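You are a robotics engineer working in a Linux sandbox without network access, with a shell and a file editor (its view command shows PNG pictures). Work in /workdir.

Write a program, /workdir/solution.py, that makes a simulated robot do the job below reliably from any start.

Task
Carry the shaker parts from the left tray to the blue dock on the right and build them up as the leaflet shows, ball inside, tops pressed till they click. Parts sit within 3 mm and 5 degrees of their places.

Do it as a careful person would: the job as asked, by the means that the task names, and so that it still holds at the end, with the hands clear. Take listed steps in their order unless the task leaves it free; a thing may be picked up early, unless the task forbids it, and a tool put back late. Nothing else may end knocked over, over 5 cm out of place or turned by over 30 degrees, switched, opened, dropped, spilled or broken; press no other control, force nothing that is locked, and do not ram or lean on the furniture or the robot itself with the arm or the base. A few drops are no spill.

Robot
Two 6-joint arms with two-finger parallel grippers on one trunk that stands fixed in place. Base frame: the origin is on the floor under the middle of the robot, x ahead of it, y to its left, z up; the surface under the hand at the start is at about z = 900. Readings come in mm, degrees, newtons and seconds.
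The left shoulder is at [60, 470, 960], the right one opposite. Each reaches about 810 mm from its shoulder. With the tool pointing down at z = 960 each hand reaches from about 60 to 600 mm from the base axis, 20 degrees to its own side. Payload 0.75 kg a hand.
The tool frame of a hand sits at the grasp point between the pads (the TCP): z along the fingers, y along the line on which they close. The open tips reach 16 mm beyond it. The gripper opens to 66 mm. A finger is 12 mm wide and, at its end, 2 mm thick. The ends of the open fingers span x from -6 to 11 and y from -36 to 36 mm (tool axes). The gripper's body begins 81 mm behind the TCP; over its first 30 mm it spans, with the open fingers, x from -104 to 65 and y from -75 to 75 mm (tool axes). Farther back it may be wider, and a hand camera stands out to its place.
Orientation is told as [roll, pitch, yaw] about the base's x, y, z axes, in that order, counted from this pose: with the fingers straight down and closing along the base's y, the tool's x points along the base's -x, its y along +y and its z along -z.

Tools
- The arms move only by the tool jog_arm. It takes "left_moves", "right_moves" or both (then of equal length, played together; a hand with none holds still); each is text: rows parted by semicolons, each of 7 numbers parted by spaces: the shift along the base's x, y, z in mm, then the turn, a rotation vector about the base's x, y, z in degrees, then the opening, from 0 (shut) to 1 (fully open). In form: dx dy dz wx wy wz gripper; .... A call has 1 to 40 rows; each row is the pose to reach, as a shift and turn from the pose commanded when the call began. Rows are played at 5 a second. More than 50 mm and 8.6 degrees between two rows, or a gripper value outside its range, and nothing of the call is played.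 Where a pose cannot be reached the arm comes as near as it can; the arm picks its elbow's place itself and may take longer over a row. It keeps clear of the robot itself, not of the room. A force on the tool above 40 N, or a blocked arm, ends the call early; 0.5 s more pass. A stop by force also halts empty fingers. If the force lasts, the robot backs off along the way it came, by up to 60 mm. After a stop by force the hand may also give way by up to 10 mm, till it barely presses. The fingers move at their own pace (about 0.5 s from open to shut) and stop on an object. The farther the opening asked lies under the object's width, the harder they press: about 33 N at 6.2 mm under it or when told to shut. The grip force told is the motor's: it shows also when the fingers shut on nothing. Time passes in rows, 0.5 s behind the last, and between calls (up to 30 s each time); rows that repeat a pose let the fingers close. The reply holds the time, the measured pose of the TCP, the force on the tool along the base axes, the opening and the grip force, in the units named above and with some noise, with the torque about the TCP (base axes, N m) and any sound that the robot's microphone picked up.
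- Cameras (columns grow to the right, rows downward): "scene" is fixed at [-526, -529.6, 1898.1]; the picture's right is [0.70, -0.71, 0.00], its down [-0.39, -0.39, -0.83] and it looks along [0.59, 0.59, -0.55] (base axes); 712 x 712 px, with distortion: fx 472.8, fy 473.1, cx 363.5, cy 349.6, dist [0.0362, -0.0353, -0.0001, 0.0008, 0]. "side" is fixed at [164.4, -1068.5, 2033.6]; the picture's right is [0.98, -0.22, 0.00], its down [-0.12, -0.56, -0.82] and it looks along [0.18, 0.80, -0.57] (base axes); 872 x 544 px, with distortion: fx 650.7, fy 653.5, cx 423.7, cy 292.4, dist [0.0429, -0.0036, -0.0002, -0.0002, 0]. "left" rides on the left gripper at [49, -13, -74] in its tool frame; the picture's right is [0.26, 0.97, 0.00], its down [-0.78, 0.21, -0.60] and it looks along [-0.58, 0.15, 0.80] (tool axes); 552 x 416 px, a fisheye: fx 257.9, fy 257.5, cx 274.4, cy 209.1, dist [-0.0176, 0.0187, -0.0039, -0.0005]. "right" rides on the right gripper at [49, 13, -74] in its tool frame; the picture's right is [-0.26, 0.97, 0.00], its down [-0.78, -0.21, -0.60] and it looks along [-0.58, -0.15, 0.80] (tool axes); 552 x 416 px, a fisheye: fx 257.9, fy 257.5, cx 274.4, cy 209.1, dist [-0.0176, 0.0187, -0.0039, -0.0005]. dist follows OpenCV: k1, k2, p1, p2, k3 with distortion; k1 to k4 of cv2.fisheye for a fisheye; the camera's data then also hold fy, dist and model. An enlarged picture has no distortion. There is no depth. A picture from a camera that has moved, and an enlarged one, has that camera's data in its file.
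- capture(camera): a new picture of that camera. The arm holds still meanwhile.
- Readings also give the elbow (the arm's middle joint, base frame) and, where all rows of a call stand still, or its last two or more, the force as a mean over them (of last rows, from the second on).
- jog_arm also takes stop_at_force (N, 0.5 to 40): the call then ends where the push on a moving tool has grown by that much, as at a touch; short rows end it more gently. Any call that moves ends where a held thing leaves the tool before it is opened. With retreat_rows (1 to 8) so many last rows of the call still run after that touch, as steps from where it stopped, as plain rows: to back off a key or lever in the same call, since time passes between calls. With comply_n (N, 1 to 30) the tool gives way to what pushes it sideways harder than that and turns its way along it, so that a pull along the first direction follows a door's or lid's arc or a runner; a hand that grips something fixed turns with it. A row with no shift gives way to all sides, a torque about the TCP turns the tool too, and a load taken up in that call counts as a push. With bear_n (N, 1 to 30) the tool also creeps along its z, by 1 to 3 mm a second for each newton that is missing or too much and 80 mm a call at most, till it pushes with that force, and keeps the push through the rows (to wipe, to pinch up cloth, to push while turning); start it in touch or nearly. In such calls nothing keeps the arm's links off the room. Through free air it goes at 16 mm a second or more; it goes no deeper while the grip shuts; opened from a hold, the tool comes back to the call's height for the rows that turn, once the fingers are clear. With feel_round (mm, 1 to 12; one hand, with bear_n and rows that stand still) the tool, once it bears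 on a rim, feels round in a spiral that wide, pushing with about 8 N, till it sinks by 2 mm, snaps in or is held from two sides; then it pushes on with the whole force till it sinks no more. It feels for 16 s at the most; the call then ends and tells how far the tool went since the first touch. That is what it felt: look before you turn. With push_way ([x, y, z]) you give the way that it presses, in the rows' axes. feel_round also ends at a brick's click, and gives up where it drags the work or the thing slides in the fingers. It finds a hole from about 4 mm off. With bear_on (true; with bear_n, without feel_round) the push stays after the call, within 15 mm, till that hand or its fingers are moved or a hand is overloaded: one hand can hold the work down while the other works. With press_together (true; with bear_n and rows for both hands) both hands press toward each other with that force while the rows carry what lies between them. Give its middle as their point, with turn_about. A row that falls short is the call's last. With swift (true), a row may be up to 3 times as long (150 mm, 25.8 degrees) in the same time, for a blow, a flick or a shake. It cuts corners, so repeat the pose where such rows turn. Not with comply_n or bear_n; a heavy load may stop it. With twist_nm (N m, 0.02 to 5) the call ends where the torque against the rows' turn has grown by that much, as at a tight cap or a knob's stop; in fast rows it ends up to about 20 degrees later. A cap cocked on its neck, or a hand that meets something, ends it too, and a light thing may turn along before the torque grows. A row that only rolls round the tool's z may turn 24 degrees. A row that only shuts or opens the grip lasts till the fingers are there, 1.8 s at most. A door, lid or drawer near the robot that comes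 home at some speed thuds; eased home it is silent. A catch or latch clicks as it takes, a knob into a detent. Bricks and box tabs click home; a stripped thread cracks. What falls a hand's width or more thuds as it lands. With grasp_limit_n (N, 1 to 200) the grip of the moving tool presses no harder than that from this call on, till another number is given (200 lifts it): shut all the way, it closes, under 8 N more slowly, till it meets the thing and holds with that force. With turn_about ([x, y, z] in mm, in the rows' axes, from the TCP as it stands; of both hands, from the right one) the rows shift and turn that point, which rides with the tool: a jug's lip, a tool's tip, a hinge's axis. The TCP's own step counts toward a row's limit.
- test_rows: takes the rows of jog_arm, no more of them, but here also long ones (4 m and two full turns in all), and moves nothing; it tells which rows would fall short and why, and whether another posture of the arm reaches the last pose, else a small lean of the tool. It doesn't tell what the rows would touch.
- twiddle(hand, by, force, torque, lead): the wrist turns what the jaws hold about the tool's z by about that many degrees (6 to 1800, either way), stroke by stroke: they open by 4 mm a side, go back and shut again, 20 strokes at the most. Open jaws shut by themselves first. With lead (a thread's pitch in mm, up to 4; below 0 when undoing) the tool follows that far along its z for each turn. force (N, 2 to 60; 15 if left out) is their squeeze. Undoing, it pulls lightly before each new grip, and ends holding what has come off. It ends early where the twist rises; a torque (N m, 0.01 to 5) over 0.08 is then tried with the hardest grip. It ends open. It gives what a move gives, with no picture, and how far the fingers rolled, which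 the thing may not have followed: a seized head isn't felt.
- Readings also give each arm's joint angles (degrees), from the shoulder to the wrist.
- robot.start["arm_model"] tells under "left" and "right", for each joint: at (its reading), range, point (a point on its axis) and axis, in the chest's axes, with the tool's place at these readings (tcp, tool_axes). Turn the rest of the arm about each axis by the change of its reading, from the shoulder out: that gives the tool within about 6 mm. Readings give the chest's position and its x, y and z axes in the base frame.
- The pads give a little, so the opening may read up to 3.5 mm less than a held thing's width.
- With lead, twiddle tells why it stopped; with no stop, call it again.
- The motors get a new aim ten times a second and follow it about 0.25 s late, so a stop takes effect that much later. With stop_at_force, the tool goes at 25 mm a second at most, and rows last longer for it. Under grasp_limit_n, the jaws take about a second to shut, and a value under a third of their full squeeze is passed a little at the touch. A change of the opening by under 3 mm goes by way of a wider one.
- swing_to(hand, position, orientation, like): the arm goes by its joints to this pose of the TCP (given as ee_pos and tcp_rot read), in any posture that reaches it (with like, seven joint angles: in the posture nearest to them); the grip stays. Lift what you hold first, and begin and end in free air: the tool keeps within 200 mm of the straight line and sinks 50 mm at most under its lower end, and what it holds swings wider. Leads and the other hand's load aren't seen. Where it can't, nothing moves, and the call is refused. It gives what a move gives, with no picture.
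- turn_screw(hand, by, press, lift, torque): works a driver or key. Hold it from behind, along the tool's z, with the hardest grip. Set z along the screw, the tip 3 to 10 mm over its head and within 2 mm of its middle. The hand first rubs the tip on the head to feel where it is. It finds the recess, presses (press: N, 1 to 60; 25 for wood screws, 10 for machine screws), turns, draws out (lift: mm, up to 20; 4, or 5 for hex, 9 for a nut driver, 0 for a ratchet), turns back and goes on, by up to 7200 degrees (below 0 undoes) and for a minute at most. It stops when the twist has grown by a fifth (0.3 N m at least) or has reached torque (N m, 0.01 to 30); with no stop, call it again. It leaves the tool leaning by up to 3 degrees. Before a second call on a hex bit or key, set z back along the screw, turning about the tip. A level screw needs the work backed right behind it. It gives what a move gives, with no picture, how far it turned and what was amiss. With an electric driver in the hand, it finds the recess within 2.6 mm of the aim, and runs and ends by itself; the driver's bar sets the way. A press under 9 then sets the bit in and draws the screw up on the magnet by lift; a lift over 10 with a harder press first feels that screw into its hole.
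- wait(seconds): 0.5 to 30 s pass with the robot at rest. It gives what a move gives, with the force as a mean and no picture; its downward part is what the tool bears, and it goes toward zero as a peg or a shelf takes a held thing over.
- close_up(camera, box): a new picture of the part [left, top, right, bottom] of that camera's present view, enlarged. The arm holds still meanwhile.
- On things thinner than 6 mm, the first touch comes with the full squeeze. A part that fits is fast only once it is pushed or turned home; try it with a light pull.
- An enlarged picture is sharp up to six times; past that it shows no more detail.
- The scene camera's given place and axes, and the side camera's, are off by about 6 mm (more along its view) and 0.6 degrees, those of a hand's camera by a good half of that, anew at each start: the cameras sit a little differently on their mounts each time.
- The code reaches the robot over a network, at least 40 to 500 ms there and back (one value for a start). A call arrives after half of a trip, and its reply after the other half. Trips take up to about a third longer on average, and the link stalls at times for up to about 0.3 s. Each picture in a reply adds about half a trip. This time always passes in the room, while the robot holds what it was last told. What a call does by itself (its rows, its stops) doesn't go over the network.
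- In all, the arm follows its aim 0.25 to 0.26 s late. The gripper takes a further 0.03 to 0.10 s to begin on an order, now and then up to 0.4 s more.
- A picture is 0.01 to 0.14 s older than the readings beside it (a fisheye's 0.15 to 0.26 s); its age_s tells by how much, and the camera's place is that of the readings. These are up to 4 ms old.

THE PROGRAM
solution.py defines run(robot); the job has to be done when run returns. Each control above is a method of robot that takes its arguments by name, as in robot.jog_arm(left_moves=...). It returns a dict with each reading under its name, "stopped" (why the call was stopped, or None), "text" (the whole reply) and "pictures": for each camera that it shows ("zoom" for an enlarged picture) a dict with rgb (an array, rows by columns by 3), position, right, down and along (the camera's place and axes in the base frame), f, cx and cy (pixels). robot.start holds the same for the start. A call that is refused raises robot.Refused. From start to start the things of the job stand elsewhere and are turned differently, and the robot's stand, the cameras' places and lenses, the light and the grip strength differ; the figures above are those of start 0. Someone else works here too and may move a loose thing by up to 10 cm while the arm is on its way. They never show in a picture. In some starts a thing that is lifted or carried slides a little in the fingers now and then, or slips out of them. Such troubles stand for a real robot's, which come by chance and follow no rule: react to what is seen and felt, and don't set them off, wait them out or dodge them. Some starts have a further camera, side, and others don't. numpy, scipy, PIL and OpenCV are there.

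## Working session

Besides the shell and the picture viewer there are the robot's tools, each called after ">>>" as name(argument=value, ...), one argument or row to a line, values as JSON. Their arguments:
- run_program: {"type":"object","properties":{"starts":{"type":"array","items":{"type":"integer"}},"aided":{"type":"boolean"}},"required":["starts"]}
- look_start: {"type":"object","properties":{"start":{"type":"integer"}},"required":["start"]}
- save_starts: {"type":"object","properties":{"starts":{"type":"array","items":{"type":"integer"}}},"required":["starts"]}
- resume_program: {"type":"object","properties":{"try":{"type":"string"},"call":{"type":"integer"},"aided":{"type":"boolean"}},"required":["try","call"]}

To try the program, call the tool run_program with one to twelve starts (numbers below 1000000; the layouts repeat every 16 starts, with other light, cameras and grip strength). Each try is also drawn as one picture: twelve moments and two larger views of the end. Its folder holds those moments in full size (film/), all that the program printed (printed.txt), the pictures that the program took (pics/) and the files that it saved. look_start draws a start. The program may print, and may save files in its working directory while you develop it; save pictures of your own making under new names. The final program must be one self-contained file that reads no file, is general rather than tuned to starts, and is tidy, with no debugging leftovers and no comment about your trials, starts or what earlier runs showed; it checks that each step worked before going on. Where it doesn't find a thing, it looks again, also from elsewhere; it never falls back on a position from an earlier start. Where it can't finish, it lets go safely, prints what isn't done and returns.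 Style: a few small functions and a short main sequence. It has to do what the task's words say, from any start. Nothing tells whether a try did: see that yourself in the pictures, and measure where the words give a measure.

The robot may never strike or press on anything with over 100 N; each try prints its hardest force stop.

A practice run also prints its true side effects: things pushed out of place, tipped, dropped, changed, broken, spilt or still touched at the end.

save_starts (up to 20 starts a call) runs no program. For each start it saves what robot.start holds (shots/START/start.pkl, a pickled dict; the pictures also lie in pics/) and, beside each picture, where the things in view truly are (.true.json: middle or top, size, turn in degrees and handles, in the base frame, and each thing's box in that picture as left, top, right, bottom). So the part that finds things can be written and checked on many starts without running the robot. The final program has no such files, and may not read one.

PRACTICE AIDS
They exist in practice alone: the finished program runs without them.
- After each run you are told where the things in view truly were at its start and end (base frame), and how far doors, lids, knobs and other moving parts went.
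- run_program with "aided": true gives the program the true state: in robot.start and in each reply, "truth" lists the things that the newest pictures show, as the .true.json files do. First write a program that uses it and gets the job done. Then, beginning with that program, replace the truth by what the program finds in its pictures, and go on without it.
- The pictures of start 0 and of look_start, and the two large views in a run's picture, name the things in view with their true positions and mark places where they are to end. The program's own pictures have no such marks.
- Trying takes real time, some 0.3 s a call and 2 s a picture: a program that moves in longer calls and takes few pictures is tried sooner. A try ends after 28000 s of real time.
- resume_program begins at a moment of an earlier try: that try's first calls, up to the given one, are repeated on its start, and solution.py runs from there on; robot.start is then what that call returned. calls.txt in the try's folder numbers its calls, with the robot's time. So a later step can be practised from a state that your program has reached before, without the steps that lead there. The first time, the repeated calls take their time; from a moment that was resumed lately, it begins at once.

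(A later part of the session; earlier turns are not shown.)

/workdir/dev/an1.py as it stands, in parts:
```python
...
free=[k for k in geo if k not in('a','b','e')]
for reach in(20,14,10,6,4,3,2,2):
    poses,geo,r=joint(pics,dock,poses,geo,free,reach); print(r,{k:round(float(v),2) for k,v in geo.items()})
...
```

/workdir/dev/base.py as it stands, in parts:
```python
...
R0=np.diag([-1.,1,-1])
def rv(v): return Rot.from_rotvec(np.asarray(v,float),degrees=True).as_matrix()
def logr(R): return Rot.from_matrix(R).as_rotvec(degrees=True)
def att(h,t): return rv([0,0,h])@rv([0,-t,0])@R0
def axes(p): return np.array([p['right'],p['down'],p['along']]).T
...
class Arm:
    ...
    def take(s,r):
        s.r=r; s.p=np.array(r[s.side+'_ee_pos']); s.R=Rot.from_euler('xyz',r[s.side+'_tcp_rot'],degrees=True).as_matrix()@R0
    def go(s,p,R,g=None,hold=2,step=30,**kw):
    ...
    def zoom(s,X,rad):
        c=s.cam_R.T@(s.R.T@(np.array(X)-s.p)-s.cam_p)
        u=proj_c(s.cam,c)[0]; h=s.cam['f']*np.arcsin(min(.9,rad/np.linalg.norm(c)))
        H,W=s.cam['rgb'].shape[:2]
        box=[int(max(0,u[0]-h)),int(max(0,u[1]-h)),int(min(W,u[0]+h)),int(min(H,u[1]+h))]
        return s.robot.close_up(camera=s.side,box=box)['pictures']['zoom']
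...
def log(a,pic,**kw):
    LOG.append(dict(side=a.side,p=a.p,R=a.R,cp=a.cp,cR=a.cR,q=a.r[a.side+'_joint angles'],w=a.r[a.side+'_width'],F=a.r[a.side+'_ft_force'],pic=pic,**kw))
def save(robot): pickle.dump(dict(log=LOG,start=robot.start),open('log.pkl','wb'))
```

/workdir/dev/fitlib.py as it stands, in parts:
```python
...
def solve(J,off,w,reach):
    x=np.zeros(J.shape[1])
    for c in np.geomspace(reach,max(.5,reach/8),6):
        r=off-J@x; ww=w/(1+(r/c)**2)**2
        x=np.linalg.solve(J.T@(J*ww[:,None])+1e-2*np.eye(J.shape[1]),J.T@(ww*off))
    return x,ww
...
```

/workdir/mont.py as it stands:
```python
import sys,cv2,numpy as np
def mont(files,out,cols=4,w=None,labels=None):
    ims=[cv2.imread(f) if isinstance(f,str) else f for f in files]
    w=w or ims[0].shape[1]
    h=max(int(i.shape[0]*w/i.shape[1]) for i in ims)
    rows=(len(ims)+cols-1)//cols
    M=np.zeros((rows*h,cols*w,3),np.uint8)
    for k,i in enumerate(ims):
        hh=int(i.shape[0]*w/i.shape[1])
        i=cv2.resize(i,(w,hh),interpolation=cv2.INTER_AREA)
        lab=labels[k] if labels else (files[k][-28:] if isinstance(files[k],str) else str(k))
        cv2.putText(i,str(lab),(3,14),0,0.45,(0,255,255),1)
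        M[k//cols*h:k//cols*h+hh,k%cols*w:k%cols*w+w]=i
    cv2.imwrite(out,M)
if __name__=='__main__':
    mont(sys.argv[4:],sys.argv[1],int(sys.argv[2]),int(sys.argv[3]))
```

View /workdir/v/b.png

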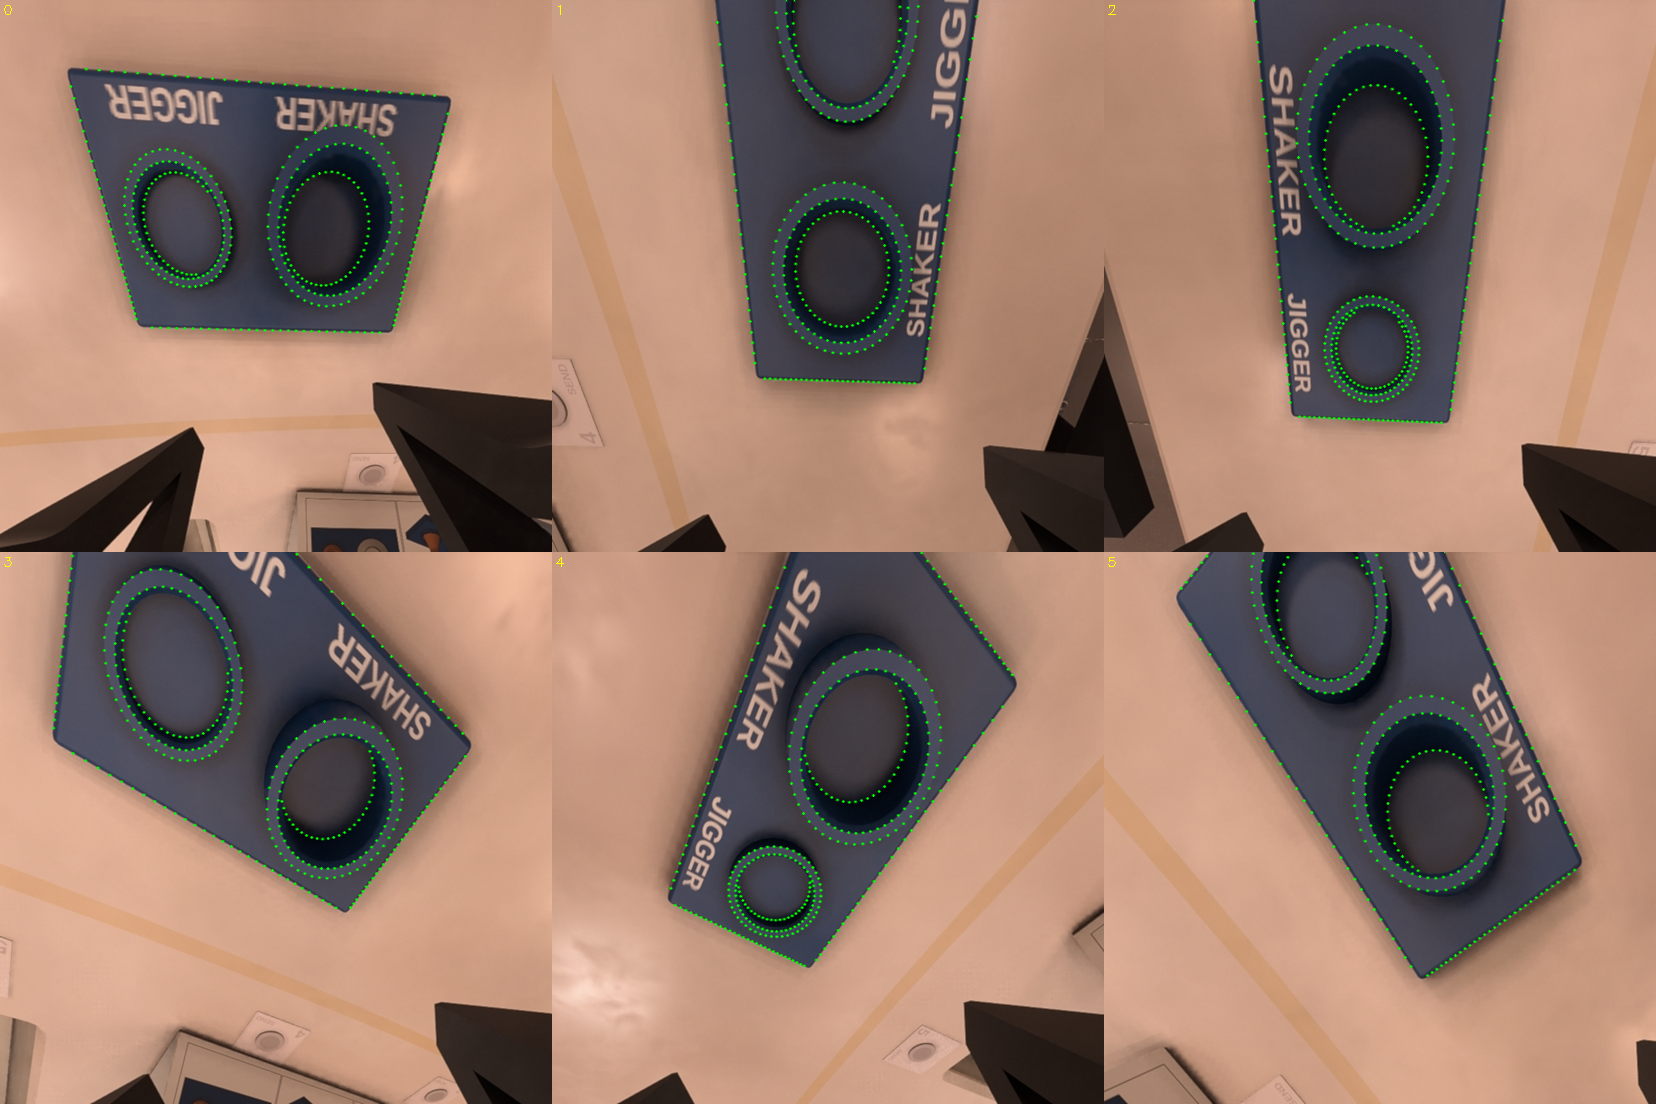

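```bash
cd /workdir; sed -i 's/^geo=dict.*/geo=dict(a=50,b=85,h=16,e=2,sx=0,sy=32,sri=27,sro=32,sz=40,jx=0,jy=-45,jri=22.25,jro=26,jz=25,srf=23.7,jrf=20.5,sf=16,jf=16)/; s/^free=.*/free=[k for k in geo if k not in("a","b","sz")]/; s/for reach in(20,14,10,6,4,3,2,2)/for reach in(8,5,3,2,2,2)/; s/^    print(l/    0 and print(l/' dev/an1.py; python dev/an1.py | tail -1
cat > dev/an2.py <<'E'
from fitlib import *
from scipy.optimize import least_squares
np.set_printoptions(precision=2,suppress=True,linewidth=200)
C=pickle.load(open('dev/cal1.pkl','rb'))
class K:
    def __init__(s,st,side):
        m=st['arm_model'][side]; k=[0,1,3,4,5,6]
        s.at=np.array(m['at'])[k]; s.pt=np.array(m['point'])[k]+[0,0,960]; s.ax=np.array(m['axis'])[k]; s.ax/=np.linalg.norm(s.ax,axis=1,keepdims=True)
        s.tcp=np.array(m['tcp'])+[0,0,960]; s.R=Rot.from_matrix(np.array(m['tool_axes']).T).as_matrix()
    def fk(s,q,extra=None):
        R=np.eye(3);t=np.zeros(3);P=[];A=[]
        for j in range(6):
            P.append(R@s.pt[j]+t);A.append(R@s.ax[j])
            Q=rv(s.ax[j]*(q[j]-s.at[j]))
            if extra is not None: Q=rv(extra[j])@Q
            t=t+R@(s.pt[j]-Q@s.pt[j]); R=R@Q
        return R@s.tcp+t,R@s.R,np.array(P),np.array(A)
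    def ik(s,p,R,q):
        q=np.array(q,float)
        for _ in range(8):
            p1,R1,P,A=s.fk(q); J=np.r_[np.cross(A,p1-P).T*np.pi/180,A.T]
            q+=np.linalg.solve(J,np.r_[p-p1,logr(R@R1.T)])
        return q
if __name__=='__main__':
  for s in range(3):
    st=pickle.load(open(f'runs/004_start{s}/log.pkl','rb'))['start']; k=K(st,'right')
    Rs=Rot.from_euler('xyz',st['right_tcp_rot'],degrees=True).as_matrix()@R0; c=st['pictures']['right']
    cR=k.R.T@Rot.from_matrix(axes(c)).as_matrix(); cp=k.R.T@(c['position']-k.tcp)
    print('mount',cp,logr(cR),logr(Rs@k.R.T))
    L=[l for l in C if l['s']==s]
    e=[]
    for l in L:
        q=np.array(l['q'])[[0,1,3,4,5,6]]; p,R,_,_=k.fk(q); e.append(np.r_[p-l['p'],logr(R@l['R'].T)])
        R=Rot.from_matrix(l['camR']).as_matrix()@cR.T; p=l['camp']-R@cp
        l['qq']=k.ik(p,R,q); l['pp']=p
    print('fk-reading rms',np.sqrt(np.mean(np.square(e),0)))
    def res(x,mode):
        out=[]
        for l in L:
            q=l['qq']; dq=x[:6].copy()
            if mode>=1:
                p,R,P,A=k.fk(q)
                ms=[((P[1]+P[2])/2,.8,1),((P[2]+P[4])/2,.7,2),(P[4]+.45*(p-P[4]),.9,5)]
                tau=np.array([sum(m*np.cross(c-P[j],[0,0,-9.81e-3])@A[j] for c,m,lk in ms if lk>=j) for j in range(6)])
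                dq[1:5]+=x[12:16]*tau[1:5]
            p,R,_,_=k.fk(q+dq)
            if mode>=2: R=rv([*x[19:21],0])@R; p=rv([*x[19:21],0])@(p-k.pt[1])+k.pt[1]+x[16:19]
            Rc=R@rv(x[9:12])@cR; pc=p+R@(cp+x[6:9])
            X=l['trueR'].T@(l['D']-l['truep'])
            out.append(np.r_[pc+Rc@X-l['D'],3*logr(Rc@l['trueR'].T)])
        return np.r_[np.ravel(out),x[6:9]*.05,x[9:12]*.5,x*1e-2]
    for mode in(0,1,2):
        r=least_squares(res,np.zeros(21),args=(mode,),loss='cauchy',f_scale=.5)
        f=r.fun[:6*len(L)].reshape(-1,6)/[1,1,1,3,3,3]
        print(s,mode,'med',np.median(abs(f[:18]),0),'max',abs(f).max(0),'\n   ',r.x[:6],r.x[6:9],r.x[9:12],r.x[12:16],r.x[16:])
E
python dev/an2.py
```

```text
0.09670213466129451 {'a': 50.0, 'b': 85.0, 'h': 25.74, 'e': 15.58, 'sx': -0.07, 'sy': 31.97, 'sri': 27.02, 'sro': 31.95, 'sz': 40.0, 'jx': -0.06, 'jy': -44.97, 'jri': 22.24, 'jro': 25.95, 'jz': 24.95, 'srf': 23.66, 'jrf': 20.49, 'sf': 16.45, 'jf': 16.4}
mount [ 48.28  12.92 -73.46] [-25.69 -33.42 100.76] [-0.03 -0.03  0.01]
fk-reading rms [0.18 0.23 0.3  0.04 0.05 0.05]
0 0 med [0.32 1.4  2.09 0.03 0.06 0.04] max [3.74 4.14 5.87 0.24 0.53 0.22] 
    [-0.93 -1.72  1.42  2.58 -1.95 -2.17] [-1.07  0.27  9.44] [ 0.08 -0.16 -0.01] [0. 0. 0. 0.] [0. 0. 0. 0. 0.]
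0 1 med [0.34 0.61 0.41 0.14 0.12 0.05] max [4.01 2.35 1.91 0.71 0.75 0.21] 
    [-0.87 -2.78  0.76  2.53 -1.54 -2.09] [-1.2  -0.11 11.6 ] [ 0.05 -0.28 -0.  ] [0.21 0.05 2.08 0.97] [0. 0. 0. 0. 0.]
0 2 med [0.13 0.16 0.24 0.04 0.04 0.02] max [2.75 1.33 1.54 0.16 0.52 0.12] 
    [-1.02  0.41 -0.63  2.29 -1.9  -2.32] [-1.47  0.16  5.74] [ 0.06 -0.12 -0.01] [-0.03 -0.04 -0.33 -0.09] [-10.97   0.33  -1.27   0.26   0.23]
mount [ 48.84  12.93 -73.58] [-25.56 -33.39 100.85] [ 0.01  0.05 -0.03]
fk-reading rms [0.19 0.26 0.37 0.03 0.07 0.04]
1 0 med [0.59 0.73 0.76 0.09 0.08 0.03] max [9.32 2.95 4.28 1.03 2.23 0.12] 
    [ 0.7   1.22 -1.66 -2.18  2.1   1.7 ] [-1.02  3.8  -4.86] [-0.3   0.13 -0.03] [0. 0. 0. 0.] [0. 0. 0. 0. 0.]
1 1 med [0.52 0.32 0.26 0.1  0.1  0.02] max [9.   2.88 5.73 1.08 2.3  0.11] 
    [ 0.69  2.02 -0.43 -2.16  1.91  1.7 ] [-1.02  3.69 -5.9 ] [-0.3   0.23 -0.03] [-0.13 -0.28 -1.36 -0.25] [0. 0. 0. 0. 0.]
1 2 med [0.14 0.11 0.17 0.08 0.08 0.03] max [10.71  3.44  6.19  1.    2.19  0.16] 
    [ 0.69  0.71  0.43 -2.06  1.97  1.7 ] [-1.04  3.54 -4.63] [-0.31  0.13 -0.03] [-0.02 -0.27 -0.34  0.2 ] [ 4.48  1.27 -1.   -0.   -0.34]
mount [ 48.49  12.49 -73.53] [-25.66 -33.36 100.74] [ 0.04 -0.03  0.03]
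fk-reading rms [0.21 0.24 0.31 0.05 0.05 0.06]
2 0 med [0.99 0.48 1.34 0.28 0.24 0.05] max [2.65 1.69 3.8  0.74 0.68 0.2 ] 
    [-2.64  1.13 -1.66  3.62  3.92 -0.76] [0.22 2.34 1.04] [-0.28 -0.01 -0.02] [0. 0. 0. 0.] [0. 0. 0. 0. 0.]
2 1 med [0.64 0.19 0.18 0.3  0.18 0.05] max [1.52 1.16 1.36 0.86 0.6  0.23] 
    [-2.6   2.19 -1.92  3.52  3.8  -0.75] [ 0.96  2.45 -0.44] [-0.38 -0.   -0.02] [-0.17  0.08 -1.7  -0.58] [0. 0. 0. 0. 0.]
2 2 med [0.05 0.1  0.18 0.05 0.1  0.02] max [0.42 1.63 0.37 0.33 0.24 0.14] 
    [-0.79  0.36 -0.46  3.38  4.05  1.03] [ 1.09  1.44 -0.18] [-0.08 -0.09 -0.01] [-0.01 -0.07 -0.55 -0.34] [10.86 -5.48 -3.36  0.36 -0.05]
```

>>> save_starts(
  starts=[16,17,34,51,100,213,1000,2026,5555,12345,77777,100003,250001,400009,500014,654321,777777,888888,999998,999999],
)

```text
shots/16: start.pkl, pics/000_scene.true.json, pics/000_right.true.json, pics/000_left.true.json, pics/000_side.true.json
shots/17: start.pkl, pics/000_scene.true.json, pics/000_right.true.json, pics/000_left.true.json, pics/000_side.true.json
shots/34: start.pkl, pics/000_scene.true.json, pics/000_right.true.json, pics/000_left.true.json, pics/000_side.true.json
shots/51: start.pkl, pics/000_scene.true.json, pics/000_right.true.json, pics/000_left.true.json, pics/000_side.true.json
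shots/100: start.pkl, pics/000_scene.true.json, pics/000_right.true.json, pics/000_left.true.json, pics/000_side.true.json
shots/213: start.pkl, pics/000_scene.true.json, pics/000_right.true.json, pics/000_left.true.json, pics/000_side.true.json
shots/1000: start.pkl, pics/000_scene.true.json, pics/000_right.true.json, pics/000_left.true.json, pics/000_side.true.json
shots/2026: start.pkl, pics/000_scene.true.json, pics/000_right.true.json, pics/000_left.true.json, pics/000_side.true.json
shots/5555: start.pkl, pics/000_scene.true.json, pics/000_right.true.json, pics/000_left.true.json, pics/000_side.true.json
shots/12345: start.pkl, pics/000_scene.true.json, pics/000_right.true.json, pics/000_left.true.json, pics/000_side.true.json
shots/77777: start.pkl, pics/000_scene.true.json, pics/000_right.true.json, pics/000_left.true.json, pics/000_side.true.json
shots/100003: start.pkl, pics/000_scene.true.json, pics/000_right.true.json, pics/000_left.true.json, pics/000_side.true.json
shots/250001: start.pkl, pics/000_scene.true.json, pics/000_right.true.json, pics/000_left.true.json, pics/000_side.true.json
shots/400009: start.pkl, pics/000_scene.true.json, pics/000_right.true.json, pics/000_left.true.json, pics/000_side.true.json
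shots/500014: start.pkl, pics/000_scene.true.json, pics/000_right.true.json, pics/000_left.true.json, pics/000_side.true.json
shots/654321: start.pkl, pics/000_scene.true.json, pics/000_right.true.json, pics/000_left.true.json, pics/000_side.true.json
shots/777777: start.pkl, pics/000_scene.true.json, pics/000_right.true.json, pics/000_left.true.json, pics/000_side.true.json
shots/888888: start.pkl, pics/000_scene.true.json, pics/000_right.true.json, pics/000_left.true.json, pics/000_side.true.json
shots/999998: start.pkl, pics/000_scene.true.json, pics/000_right.true.json, pics/000_left.true.json, pics/000_side.true.json
shots/999999: start.pkl, pics/000_scene.true.json, pics/000_right.true.json, pics/000_left.true.json, pics/000_side.true.json
```

```bash
cd /workdir; cat > lay.py <<'E'
import json,pickle,glob,numpy as np,os,sys
sys.path.insert(0,'dev')
from base import *
np.set_printoptions(precision=1,suppress=True)
for s in sorted(map(int,os.listdir('shots'))):
    if s<14: continue
    T={}
    for f in glob.glob(f'shots/{s}/pics/*.true.json'):
        for t in json.load(open(f))['things']: T[t['name']]=t
    st=pickle.load(open(f'shots/{s}/start.pkl','rb')); c=st['pictures']['left']
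    R=Rot.from_euler('xyz',st['left_tcp_rot'],degrees=True).as_matrix()@R0
    print(s,s%16,len(st['pictures']),st['left_ee_pos'],st['pictures']['scene']['position'],st['pictures']['scene']['f'],c['rgb'].shape[:2],c['f'],R.T@(c['position']-st['left_ee_pos']),[T.get(n,{}).get('centre',[0])[:2] for n in('shaker tin','chilling ball')])
print(T.keys())
E
python lay.py;  python mont.py v/a.png 5 360 $(for s in 16 17 34 51 100 213 1000 2026 5555 12345 77777 100003 250001 400009 500014 654321 777777 888888 999998 999999; do echo shots/$s/pics/000_left.png; done)
```

```text
14 14 4 [290.7, 301.0, 1188.6] [-102.5 -458.8 2291.1] 517.0 (416, 552) 257.9 [ 48.9 -12.8 -75. ] [[386.0, 380.0], [554.0, 337.0]]
15 15 4 [324.7, 264.7, 1116.6] [-492.2 -408.7 2098.5] 424.7 (416, 552) 257.9 [ 48.3 -12.3 -75.3] [[343.0, 303.0], [470.0, 307.0]]
16 0 4 [291.0, 301.3, 1186.8] [ -330.3 -1546.4  1509.1] 960.9 (416, 552) 257.9 [ 48.4 -13.2 -74.9] [[351.0, 403.0], [452.0, 402.0]]
17 1 4 [259.9, 327.8, 1191.4] [   23.  -1051.3  2009.9] 898.3 (416, 552) 257.9 [ 48.8 -12.9 -75.2] [[588.0, 390.0], [487.0, 454.0]]
34 2 4 [282.7, 425.1, 1150.5] [ -292.7 -1563.   1525.4] 960.9 (416, 552) 257.9 [ 48.4 -12.8 -75.6] [[421.0, 320.0], [514.0, 359.0]]
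51 3 4 [306.2, 178.8, 1115.3] [1228.3 -331.1 2253.9] 386.7 (416, 552) 257.9 [ 49.  -13.1 -75.2] [[252.0, 371.0], [361.0, 292.0]]
100 4 4 [308.8, 339.3, 1140.0] [-299.1 -684.  1757.6] 577.5 (416, 552) 257.9 [ 48.3 -13.  -75.5] [[360.0, 380.0], [456.0, 403.0]]
213 5 4 [226.5, 789.5, 1110.9] [ 593.5 -764.1 1628.7] 596.7 (416, 552) 257.9 [ 48.1 -13.  -75.1] [[433.0, 377.0], [557.0, 342.0]]
1000 8 4 [334.0, 252.7, 1115.9] [ -136.5 -1084.8  1888.4] 866.8 (416, 552) 257.9 [ 48.  -13.  -75.8] [[522.0, 101.0], [429.0, 315.0]]
2026 10 4 [305.0, 741.5, 1103.9] [ 431.9 -948.1 1376.5] 510.9 (416, 552) 257.9 [ 49.2 -13.  -75.1] [[475.0, 257.0], [574.0, 243.0]]
5555 3 4 [312.0, 168.6, 1115.3] [-1556.9  -798.2  1849.9] 583.3 (416, 552) 257.9 [ 48.9 -13.1 -75.4] [[252.0, 371.0], [361.0, 292.0]]
12345 9 4 [316.3, 274.2, 1116.5] [-468.4 -577.2 1874.8] 497.5 (416, 552) 257.9 [ 48.3 -12.8 -75.1] [[543.0, 366.0], [444.0, 314.0]]
77777 1 4 [322.8, 380.3, 1116.3] [  152.1 -1112.2  1913. ] 960.9 (416, 552) 257.9 [ 48.9 -12.8 -75.1] [[588.0, 390.0], [487.0, 454.0]]
100003 3 4 [284.5, 211.7, 1115.8] [-1040.9  -474.9  2241.1] 489.6 (416, 552) 257.9 [ 48.7 -13.  -75.1] [[252.0, 371.0], [361.0, 292.0]]
250001 1 4 [295.7, 296.1, 1142.7] [ -518.5 -1225.   2255.8] 838.6 (416, 552) 257.9 [ 48.9 -13.2 -74.9] [[588.0, 390.0], [487.0, 454.0]]
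400009 9 4 [351.1, 349.6, 1116.7] [ 775.3 -823.2 1577.5] 645.1 (416, 552) 257.9 [ 48.7 -13.2 -75. ] [[543.0, 366.0], [444.0, 314.0]]
500014 14 4 [309.2, 324.2, 1116.6] [-409.  -769.5 2313.1] 636.9 (416, 552) 257.9 [ 48.7 -13.4 -75.3] [[386.0, 380.0], [554.0, 337.0]]
654321 1 4 [325.8, 310.4, 1115.9] [  68.6 -764.3 1787.5] 647.3 (416, 552) 257.9 [ 48.8 -12.3 -75.3] [[588.0, 390.0], [487.0, 454.0]]
777777 1 4 [326.9, 344.8, 1116.2] [ 171.9 -727.9 1930.8] 676.2 (416, 552) 257.9 [ 48.7 -13.3 -75.4] [[588.0, 390.0], [487.0, 454.0]]
888888 8 4 [334.5, 251.7, 1115.9] [    3.4 -1095.8  1930.2] 960.9 (416, 552) 257.9 [ 48.2 -12.4 -75.5] [[522.0, 101.0], [429.0, 315.0]]
999998 14 4 [269.1, 230.9, 1159.4] [  -58.4 -1189.2  1498.7] 918.2 (416, 552) 257.9 [ 48.7 -12.6 -75.2] [[386.0, 380.0], [554.0, 337.0]]
999999 15 4 [297.5, 193.2, 1116.4] [-137.5 -421.6 2334.2] 493.5 (416, 552) 257.9 [ 49.1 -12.5 -75. ] [[343.0, 303.0], [470.0, 307.0]]
dict_keys(['shaker tin', 'chilling ball', 'copper jigger', 'strainer top', 'shaker cap', 'drying tray', 'shaker dock', 'plastic cup', 'lane two send button', 'lane five send button', 'lane four send button'])
```

View /workdir/v/a.png

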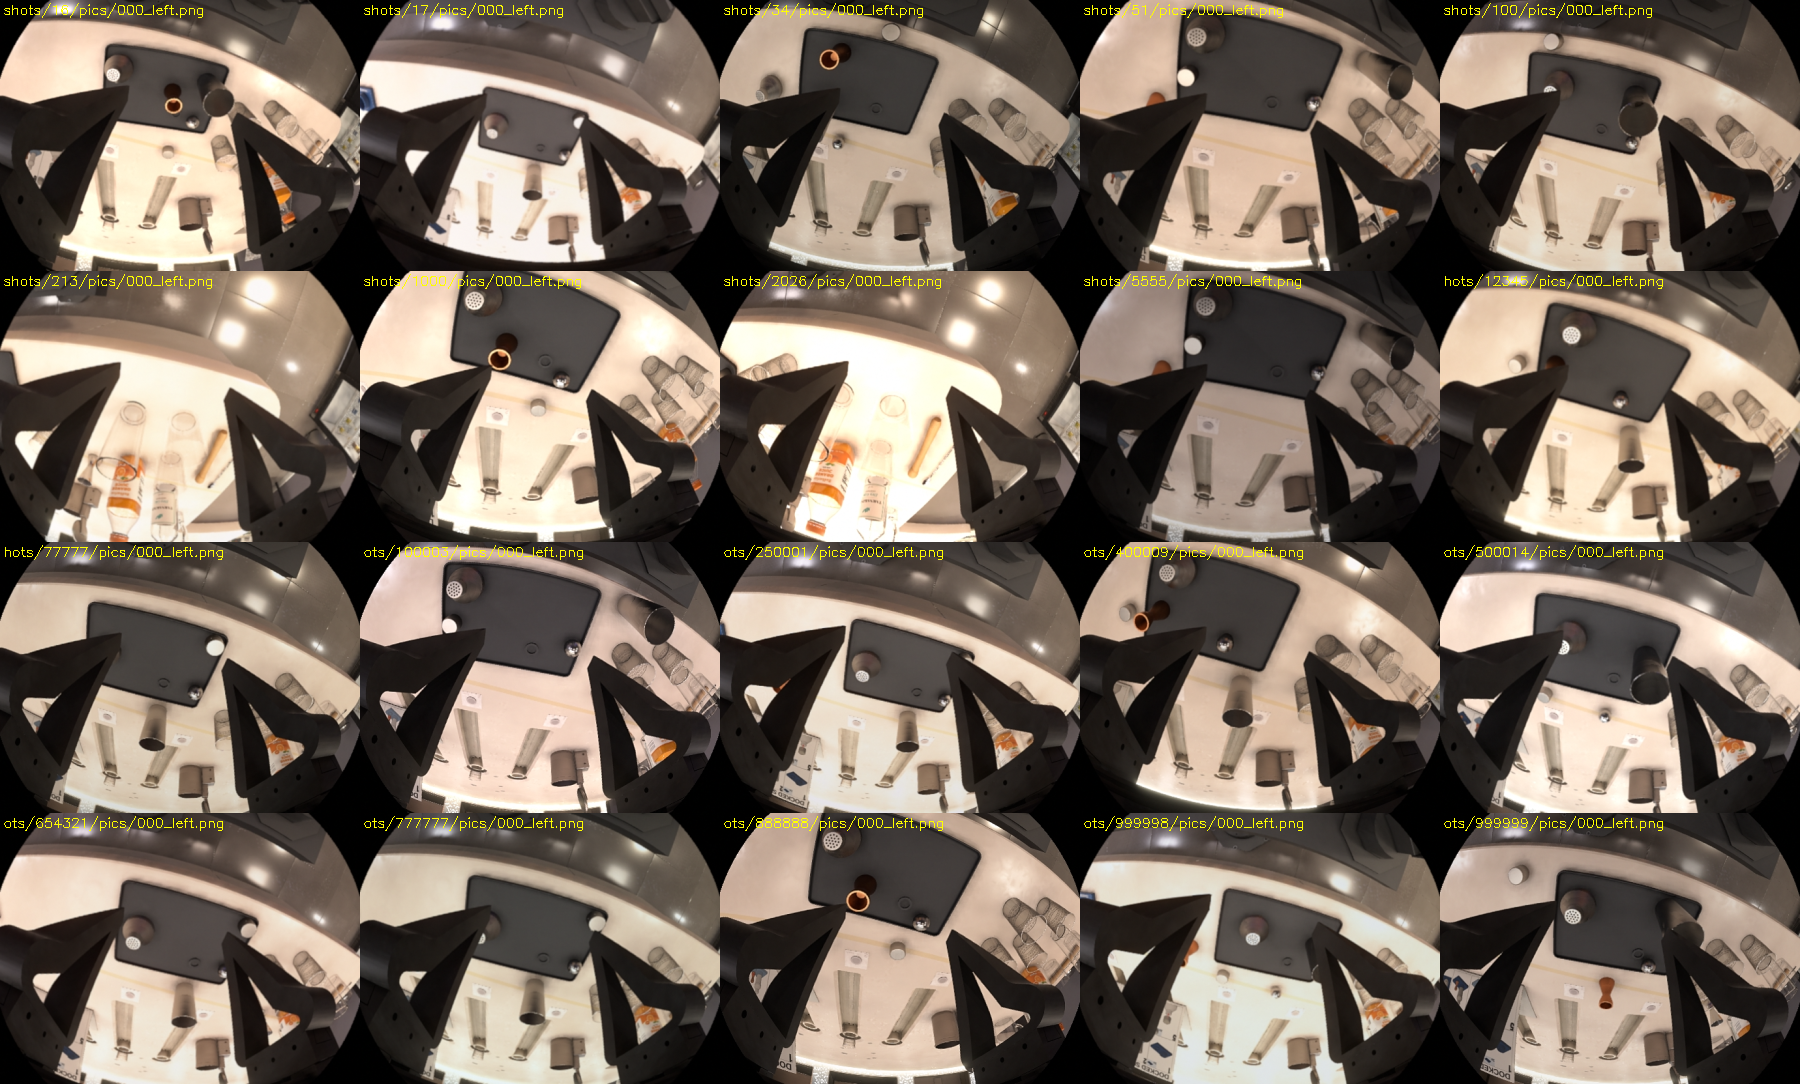

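```bash
cd /workdir; sed -n '/^class K:/,/^if __name__/p' dev/an2.py | head -n -1 >> dev/base.py
cat > dev/exp2.py <<'E'
def run(robot):
    np.set_printoptions(precision=2,suppress=True,linewidth=200)
    T={t['name']:t for t in robot.start['truth']}
    a=Arm(robot,'right'); k=K(robot.start,'right')
    J=lambda:np.array(a.r['right_joint angles'])[[0,1,3,4,5,6]]
    try:
      for p,h,t in (((420,-340,1060),20,25),((390,-40,1030),52,30)):
        R=att(h,t); a.go(p,R)
        r=robot.swing_to(hand='right',position=list(map(float,p)),orientation=Rot.from_matrix(R@R0).as_euler('xyz',degrees=True).tolist()); a.take(r)
        q0=k.ik(np.array(p),R,J()); print('q0',q0)
        for d in [0,1,2,2,2,1.5,1,.5,0,-.5,-1,-1.5,-2,-2,-2,-1.5,-1,-.5,0,.5,1,1.1,1.2,1.3,1.4,1.5]:
            pp,RR,_,_=k.fk(q0+d); a.go(pp,RR,hold=1); print(d,a.r['clock'],k.ik(a.p,a.R,J())-q0-d,a.r['right_ft_force'])
        for d in (2,-2,2,-2):
            pp,RR,_,_=k.fk(q0+d); a.go(pp,RR,hold=1)
            rows=[]
            for f in [1,-.9,.8,-.7,.6,-.5,.4,-.3,.2,0]:
                pp,RR,_,_=k.fk(q0+f*np.array([.6,2.2,1.5,.9,.9,.9])); rows+=[np.r_[pp-a.cp,logr(RR@a.cR.T),1]]*2
            a.take(robot.jog_arm(right_moves=';'.join(' '.join('%.3f'%x for x in row) for row in rows))); a.cp,a.cR=pp,RR
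            print('dither',d,k.ik(a.p,a.R,J())-q0,a.p-pp)
      a.go((330,-150,1100),att(70,60))
      b=Arm(robot,'left'); kl=K(robot.start,'left')
      b.go(b.cp+[0,0,40],b.cR)
      C=np.array(T['drying tray']['centre'])
      for p,h,t in (((260,330,1230),-15,20),((250,150,1200),-25,20),((300,470,1230),0,15),((330,200,1200),10,10)):
        b.go(p,att(h,t),hold=5); log(b,robot.capture(camera='left')['pictures']['left'],tag=('survey',)); log(b,b.zoom(C,200),tag=('tray',))
      for name,rad in (('shaker tin',75),('chilling ball',40),('copper jigger',58),('strainer top',55),('shaker cap',40)):
        X=np.array(T[name]['centre']); h0=np.degrees(np.arctan2(X[1]-470,X[0]-60))
        for h,t,dist,ang in ((0,10,240,10),(0,30,240,15),(-20,45,300,18),(20,20,220,12)):
            R=att(h0+h,t); d=np.array([-np.sin(np.radians(ang)),.08,np.cos(np.radians(ang))]); p=X-R@(b.cam_p+dist*d); p[2]=max(p[2],1050)
            b.go(p,R,hold=5); log(b,b.zoom(X,rad+8),tag=(name,h,t))
      b.go((330,150,1100),att(-70,60),hold=5); log(b,b.zoom(a.p-a.R[:,2]*60,130),tag=('other',))
      a.go((330,-150,1100),att(70,60)@rv([0,0,90]),hold=5); log(b,b.zoom(a.p-a.R[:,2]*60,130),tag=('other',))
      a.go((330,-150,1100),att(0,0),hold=5); log(b,b.zoom(a.p-a.R[:,2]*60,130),tag=('other',),op=a.p,oR=a.R)
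      a.go((330,-150,1100),att(-90,0),hold=5); log(b,b.zoom(a.p-a.R[:,2]*60,130),tag=('other',),op=a.p,oR=a.R)
    finally: save(robot)
E
cat dev/base.py dev/exp2.py > solution.py
```

```text
(no output)
```

>>> run_program(
  starts=[0,1],
  aided=true,
)

```text
start 0: the program crashed; ended at 40 s after 30 calls; force stops 0; side effects: none; picture: runs/006_start0/film.png
truly, at the start (base frame, mm): shaker tin middle [351.0, 403.0, 957.0], turned -86.0 degrees; chilling ball middle [452.0, 402.0, 920.0], turned -67.0 degrees; copper jigger middle [394.0, 336.0, 939.0], turned 103.0 degrees; strainer top middle [365.0, 209.0, 930.0], turned -6.0 degrees; shaker cap middle [574.0, 373.0, 911.0], turned 25.0 degrees; drying tray middle [402.0, 311.0, 906.0], turned -86.0 degrees; plastic cup middle [400.0, 510.0, 944.0], turned -90.0 degrees; shaker dock middle [420.0, -370.0, 920.0], turned -90.0 degrees; plastic cup middle [510.0, 510.0, 944.0], turned 10.0 degrees; plastic cup middle [360.0, 610.0, 944.0], turned 60.0 degrees; plastic cup middle [470.0, 600.0, 944.0], turned -40.0 degrees; lane two send button middle [621.0, 202.0, 902.0], slid to -0.0 (shut 0.0, open 2.0); lane one send button middle [650.0, 437.0, 902.0], slid to -0.0 (shut 0.0, open 2.0); lane five send button middle [629.0, -494.0, 902.0], slid to -0.0 (shut 0.0, open 2.0); sponge middle [370.0, -810.0, 916.0]; jigger middle [600.0, 630.0, 944.0], turned -90.0 degrees
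truly, at the end (base frame, mm): shaker tin middle [351.0, 403.0, 957.0], turned -86.0 degrees; chilling ball middle [452.0, 402.0, 920.0], turned -67.0 degrees; copper jigger middle [394.0, 336.0, 939.0], turned 103.0 degrees; strainer top middle [365.0, 209.0, 930.0], turned -6.0 degrees; shaker cap middle [574.0, 373.0, 911.0], turned 25.0 degrees; shaker dock middle [420.0, -370.0, 920.0], turned -90.0 degrees; drying tray middle [402.0, 311.0, 906.0], turned -86.0 degrees; plastic cup middle [400.0, 510.0, 944.0], turned -90.0 degrees; lane four send button middle [611.0, -261.0, 902.0], slid to -0.0 (shut 0.0, open 2.0); plastic cup middle [510.0, 510.0, 944.0], turned 10.0 degrees; lane five send button middle [629.0, -494.0, 902.0], slid to -0.0 (shut 0.0, open 2.0); plastic cup middle [360.0, 610.0, 944.0], turned 60.0 degrees; plastic cup middle [470.0, 600.0, 944.0], turned -40.0 degrees; leaflet middle [739.0, -137.0, 1033.0], turned -93.0 degrees; lane three send button middle [607.0, -30.0, 902.0], slid to -0.0 (shut 0.0, open 2.0); lane two send button middle [621.0, 202.0, 902.0], slid to -0.0 (shut 0.0, open 2.0)
truly, parts that move: lane two send button slides from 0 (shut) to 2 (open) mm: -0 at the start, -0 to -0 on the way, -0 at the end; lane one send button slides from 0 (shut) to 2 (open) mm: -0 at the start, -0 to -0 on the way, -0 at the end; lane five send button slides from 0 (shut) to 2 (open) mm: -0 at the start, -0 to -0 on the way, -0 at the end; lane four send button slides from 0 (shut) to 2 (open) mm: -0 at the start, -0 to -0 on the way, -0 at the end; lane three send button slides from 0 (shut) to 2 (open) mm: -0 at the start, -0 to -0 on the way, -0 at the end
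q0 [ 19.81 -11.34 106.07   0.1   60.31  -0.26]
0 5.0 [-0.1   0.1   0.05  0.07  0.15  0.06] [0.3, -0.8, 2.0]
1 6.4 [-0.09 -0.16  0.13 -0.34 -0.39  0.16] [0.7, -0.1, 2.5]
2 7.7 [-0.25  0.18 -0.09 -0.16 -0.07 -0.07] [0.5, 0.4, 2.3]
2 9.0 [-0.23  0.2  -0.04 -0.17 -0.05 -0.05] [0.2, -0.2, 2.7]
2 10.3 [-0.24  0.28 -0.05 -0.12 -0.02 -0.17] [0.8, -0.4, 2.2]
1.5 11.7 [-0.1   0.78  0.52  0.38  0.03 -0.03] [0.3, 0.2, 0.5]
1 13.0 [ 0.29  1.25  0.82 -0.11  0.3   0.54] [-1.6, -1.0, -3.1]
0.5 14.3 [ 0.15  1.51  1.04 -0.07  0.14  0.36] [-0.3, 0.9, -3.2]
0 15.6 [0.11 1.4  0.87 0.04 0.23 0.35] [0.0, 0.1, -3.9]
-0.5 17.0 [ 0.32  1.38  0.87 -0.29  0.35  0.64] [-0.8, -0.7, -3.0]
-1 18.4 [ 0.29  1.45  0.88 -0.25 -0.05  0.55] [0.2, 0.6, -2.7]
-1.5 19.7 [0.04 1.6  0.84 0.25 0.21 0.13] [-0.9, -0.1, -4.2]
-2 21.0 [0.09 1.57 0.94 0.21 0.39 0.19] [0.3, 0.0, -4.0]
-2 22.4 [0.11 1.32 0.86 0.05 0.11 0.23] [1.5, 0.8, -1.3]
-2 23.7 [0.09 1.33 0.76 0.07 0.2  0.2 ] [1.6, 1.5, -1.0]
-1.5 25.0 [ 0.06  0.85  0.2  -0.46 -0.13  0.29] [2.2, 0.6, 1.0]
-1 26.3 [ 0.11  0.29 -0.14 -0.45  0.02  0.33] [2.0, 0.6, 1.5]
-0.5 27.6 [-0.16 -0.21  0.27 -0.09 -0.17  0.03] [0.8, 0.5, 2.3]
0 29.0 [ 0.02 -0.05 -0.01 -0.47 -0.03  0.25] [0.9, 0.8, 2.4]
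0.5 30.3 [-0.23  0.01 -0.06 -0.17  0.05  0.05] [0.1, 0.6, 3.2]
1 31.8 [ 0.09 -0.02  0.23 -0.41 -0.43  0.37] [0.5, 0.7, 2.1]
1.1 33.2 [-0.03  0.03  0.4  -0.19 -0.45  0.19] [2.1, 1.1, 2.8]
1.2 34.5 [-0.11 -0.09  0.36  0.01 -0.2   0.07] [-0.6, -1.2, 1.1]
1.3 35.8 [-0.07  0.07  0.2  -0.13 -0.11  0.13] [-1.1, -0.4, 1.3]
1.4 37.1 [ 0.02 -0.03  0.27 -0.3  -0.29  0.24] [1.7, 0.2, 1.8]
1.5 38.5 [-0.05 -0.02  0.18 -0.11 -0.22  0.13] [1.2, 0.6, 2.1]
Traceback (most recent call last):
  File "solution.py", line 81, in run
    a.take(robot.jog_arm(right_moves=';'.join(' '.join('%.3f'%x for x in row) for row in rows))); a.cp,a.cR=pp,RR
           ~~~~~~~~~~~~~^^^^^^^^^^^^^^^^^^^^^^^^^^^^^^^^^^^^^^^^^^^^^^^^^^^^^^^^^^^^^^^^^^^^^^^
Refused: row 3 steps farther than a row can; nothing moved

start 1: the program crashed; ended at 30 s after 30 calls; force stops 0; side effects: none; picture: runs/006_start1/film.png
truly, at the start (base frame, mm): shaker tin middle [588.0, 390.0, 953.0], turned 57.0 degrees; chilling ball middle [487.0, 454.0, 920.0], turned 18.0 degrees; copper jigger middle [537.0, 42.0, 935.0], turned 157.0 degrees; strainer top middle [447.0, 254.0, 930.0], turned -135.0 degrees; shaker cap middle [376.0, 454.0, 915.0], turned 140.0 degrees; drying tray middle [447.0, 341.0, 906.0], turned -90.0 degrees; plastic cup middle [450.0, 560.0, 944.0], turned -90.0 degrees; shaker dock middle [470.0, -320.0, 920.0], turned -90.0 degrees; plastic cup middle [560.0, 560.0, 944.0], turned 10.0 degrees; plastic cup middle [410.0, 660.0, 944.0], turned 60.0 degrees; lane two send button middle [671.0, 252.0, 902.0], slid to -0.0 (shut 0.0, open 2.0); sponge middle [420.0, -760.0, 916.0]; plastic cup middle [520.0, 650.0, 944.0], turned -40.0 degrees; lane one send button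 middle [700.0, 487.0, 902.0], slid to -0.0 (shut 0.0, open 2.0)
truly, at the end (base frame, mm): shaker tin middle [588.0, 390.0, 953.0], turned 57.0 degrees; chilling ball middle [487.0, 454.0, 920.0], turned 18.0 degrees; copper jigger middle [537.0, 42.0, 935.0], turned 157.0 degrees; strainer top middle [447.0, 254.0, 930.0], turned -135.0 degrees; shaker cap middle [376.0, 454.0, 915.0], turned 140.0 degrees; shaker dock middle [470.0, -320.0, 920.0], turned -90.0 degrees; drying tray middle [447.0, 341.0, 906.0], turned -90.0 degrees; plastic cup middle [450.0, 560.0, 944.0], turned -90.0 degrees; lane four send button middle [661.0, -211.0, 902.0], slid to -0.0 (shut 0.0, open 2.0); lane five send button middle [679.0, -444.0, 902.0], slid to -0.0 (shut 0.0, open 2.0); plastic cup middle [560.0, 560.0, 944.0], turned 10.0 degrees; plastic cup middle [410.0, 660.0, 944.0], turned 60.0 degrees; lane two send button middle [671.0, 252.0, 902.0], slid to -0.0 (shut 0.0, open 2.0); plastic cup middle [520.0, 650.0, 944.0], turned -40.0 degrees; lane one send button middle [700.0, 487.0, 902.0], slid to -0.0 (shut 0.0, open 2.0); lane three send button middle [657.0, 20.0, 902.0], slid to -0.0 (shut 0.0, open 2.0)
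truly, parts that move: lane two send button slides from 0 (shut) to 2 (open) mm: -0 at the start, -0 to -0 on the way, -0 at the end; lane one send button slides from 0 (shut) to 2 (open) mm: -0 at the start, -0 to -0 on the way, -0 at the end; lane four send button slides from 0 (shut) to 2 (open) mm: -0 at the start, -0 to -0 on the way, -0 at the end; lane five send button slides from 0 (shut) to 2 (open) mm: -0 at the start, -0 to -0 on the way, -0 at the end; lane three send button slides from 0 (shut) to 2 (open) mm: -0 at the start, -0 to -0 on the way, -0 at the end
q0 [ 19.81 -11.34 106.07   0.09  60.31  -0.26]
0 4.1 [ 0.08  0.03  0.48 -0.01 -0.01 -0.2 ] [-4.3, -1.1, -1.7]
1 5.2 [-0.19  0.12  0.08 -0.15 -0.02 -0.29] [-1.3, -0.8, 0.8]
2 6.2 [-0.29 -0.12  0.21  0.03 -0.37 -0.4 ] [0.2, 0.0, 1.3]
2 7.1 [-0.27 -0.08  0.23  0.03 -0.33 -0.38] [-0.4, -0.3, 2.3]
2 8.1 [-0.3  -0.1   0.31  0.04 -0.38 -0.42] [1.0, -0.6, 1.6]
1.5 9.0 [ 0.16  0.49  0.66  0.21  0.19 -0.08] [-3.6, -0.7, -1.2]
1 10.0 [ 0.15  0.94  0.68  0.2   0.56 -0.12] [-0.8, 0.4, -1.7]
0.5 11.1 [-0.11  1.47  0.9   0.43  0.23 -0.5 ] [-0.2, 1.0, -2.5]
0 12.1 [ 0.04  1.62  0.76  0.2   0.23 -0.07] [0.7, 1.7, -1.2]
-0.5 13.0 [ 0.17  1.84  0.55  0.26  0.51 -0.05] [0.6, 0.4, -3.3]
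-1 14.0 [ 0.21  1.65  0.63 -0.09  0.48 -0.07] [-0.8, 0.5, -1.6]
-1.5 15.0 [0.03 1.54 0.88 0.2  0.32 0.23] [0.3, 0.4, -3.3]
-2 15.9 [ 0.41  1.55  0.98 -0.26  0.27  0.63] [-0.4, 0.0, -3.2]
-2 16.9 [ 0.4   1.51  0.95 -0.25  0.23  0.62] [1.0, 0.1, -1.8]
-2 17.8 [ 0.34  1.56  0.8  -0.21  0.33  0.54] [1.1, 0.5, -1.7]
-1.5 18.8 [-0.1   0.97  0.37 -0.33 -0.02  0.15] [1.8, 0.1, -0.4]
-1 19.8 [-0.13  0.44  0.19 -0.1  -0.16 -0.05] [2.2, 0.9, 1.7]
-0.5 20.7 [-0.21  0.03  0.21 -0.01 -0.35 -0.14] [0.3, -0.3, 2.6]
0 21.7 [ 0.03 -0.09  0.14 -0.23 -0.26  0.32] [0.8, -1.8, 2.3]
0.5 22.7 [ 0.08  0.06 -0.12 -0.5   0.05  0.4 ] [0.9, 0.0, 1.4]
1 23.6 [ 0.01  0.05  0.05 -0.13 -0.12 -0.12] [-0.8, -0.5, 1.9]
1.1 24.6 [-0.04  0.02  0.22 -0.1  -0.07 -0.04] [-1.6, -0.1, -0.4]
1.2 25.6 [ 0.13 -0.05  0.2  -0.23 -0.19  0.23] [-0.2, -1.1, 1.5]
1.3 26.5 [ 0.03  0.09  0.11 -0.02 -0.04  0.07] [-2.5, 0.1, -0.2]
1.4 27.5 [-0.05 -0.    0.11 -0.12 -0.15  0.  ] [1.6, -0.5, 1.3]
1.5 28.5 [-0.12  0.09 -0.03 -0.03  0.09 -0.05] [-1.0, -1.0, 0.7]
Traceback (most recent call last):
  File "solution.py", line 81, in run
    a.take(robot.jog_arm(right_moves=';'.join(' '.join('%.3f'%x for x in row) for row in rows))); a.cp,a.cR=pp,RR
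           ~~~~~~~~~~~~~^^^^^^^^^^^^^^^^^^^^^^^^^^^^^^^^^^^^^^^^^^^^^^^^^^^^^^^^^^^^^^^^^^^^^^^
Refused: row 3 steps farther than a row can; nothing moved
```

```bash
cd /workdir; cat runs/005_start0/printed.txt; grep -E "^(2|-2|dither|q0|STOP) " runs/005_start1/printed.txt;  python mont.py v/a.png 8 240 $(ls runs/005_start0/pics/*.png | tail -n +5) $(ls runs/005_start1/pics/*.png | tail -n +13)
```

```text
cat: runs/005_start0/printed.txt: No such file or directory
grep: runs/005_start1/printed.txt: No such file or directory
ls: cannot access 'runs/005_start0/pics/*.png': No such file or directory
ls: cannot access 'runs/005_start1/pics/*.png': No such file or directory
Traceback (most recent call last):
  File "/workdir/mont.py", line 16, in <module>
    mont(sys.argv[4:],sys.argv[1],int(sys.argv[2]),int(sys.argv[3]))
    ~~~~^^^^^^^^^^^^^^^^^^^^^^^^^^^^^^^^^^^^^^^^^^^^^^^^^^^^^^^^^^^^
  File "/workdir/mont.py", line 5, in mont
    h=max(int(i.shape[0]*w/i.shape[1]) for i in ims)
ValueError: max() iterable argument is empty
```

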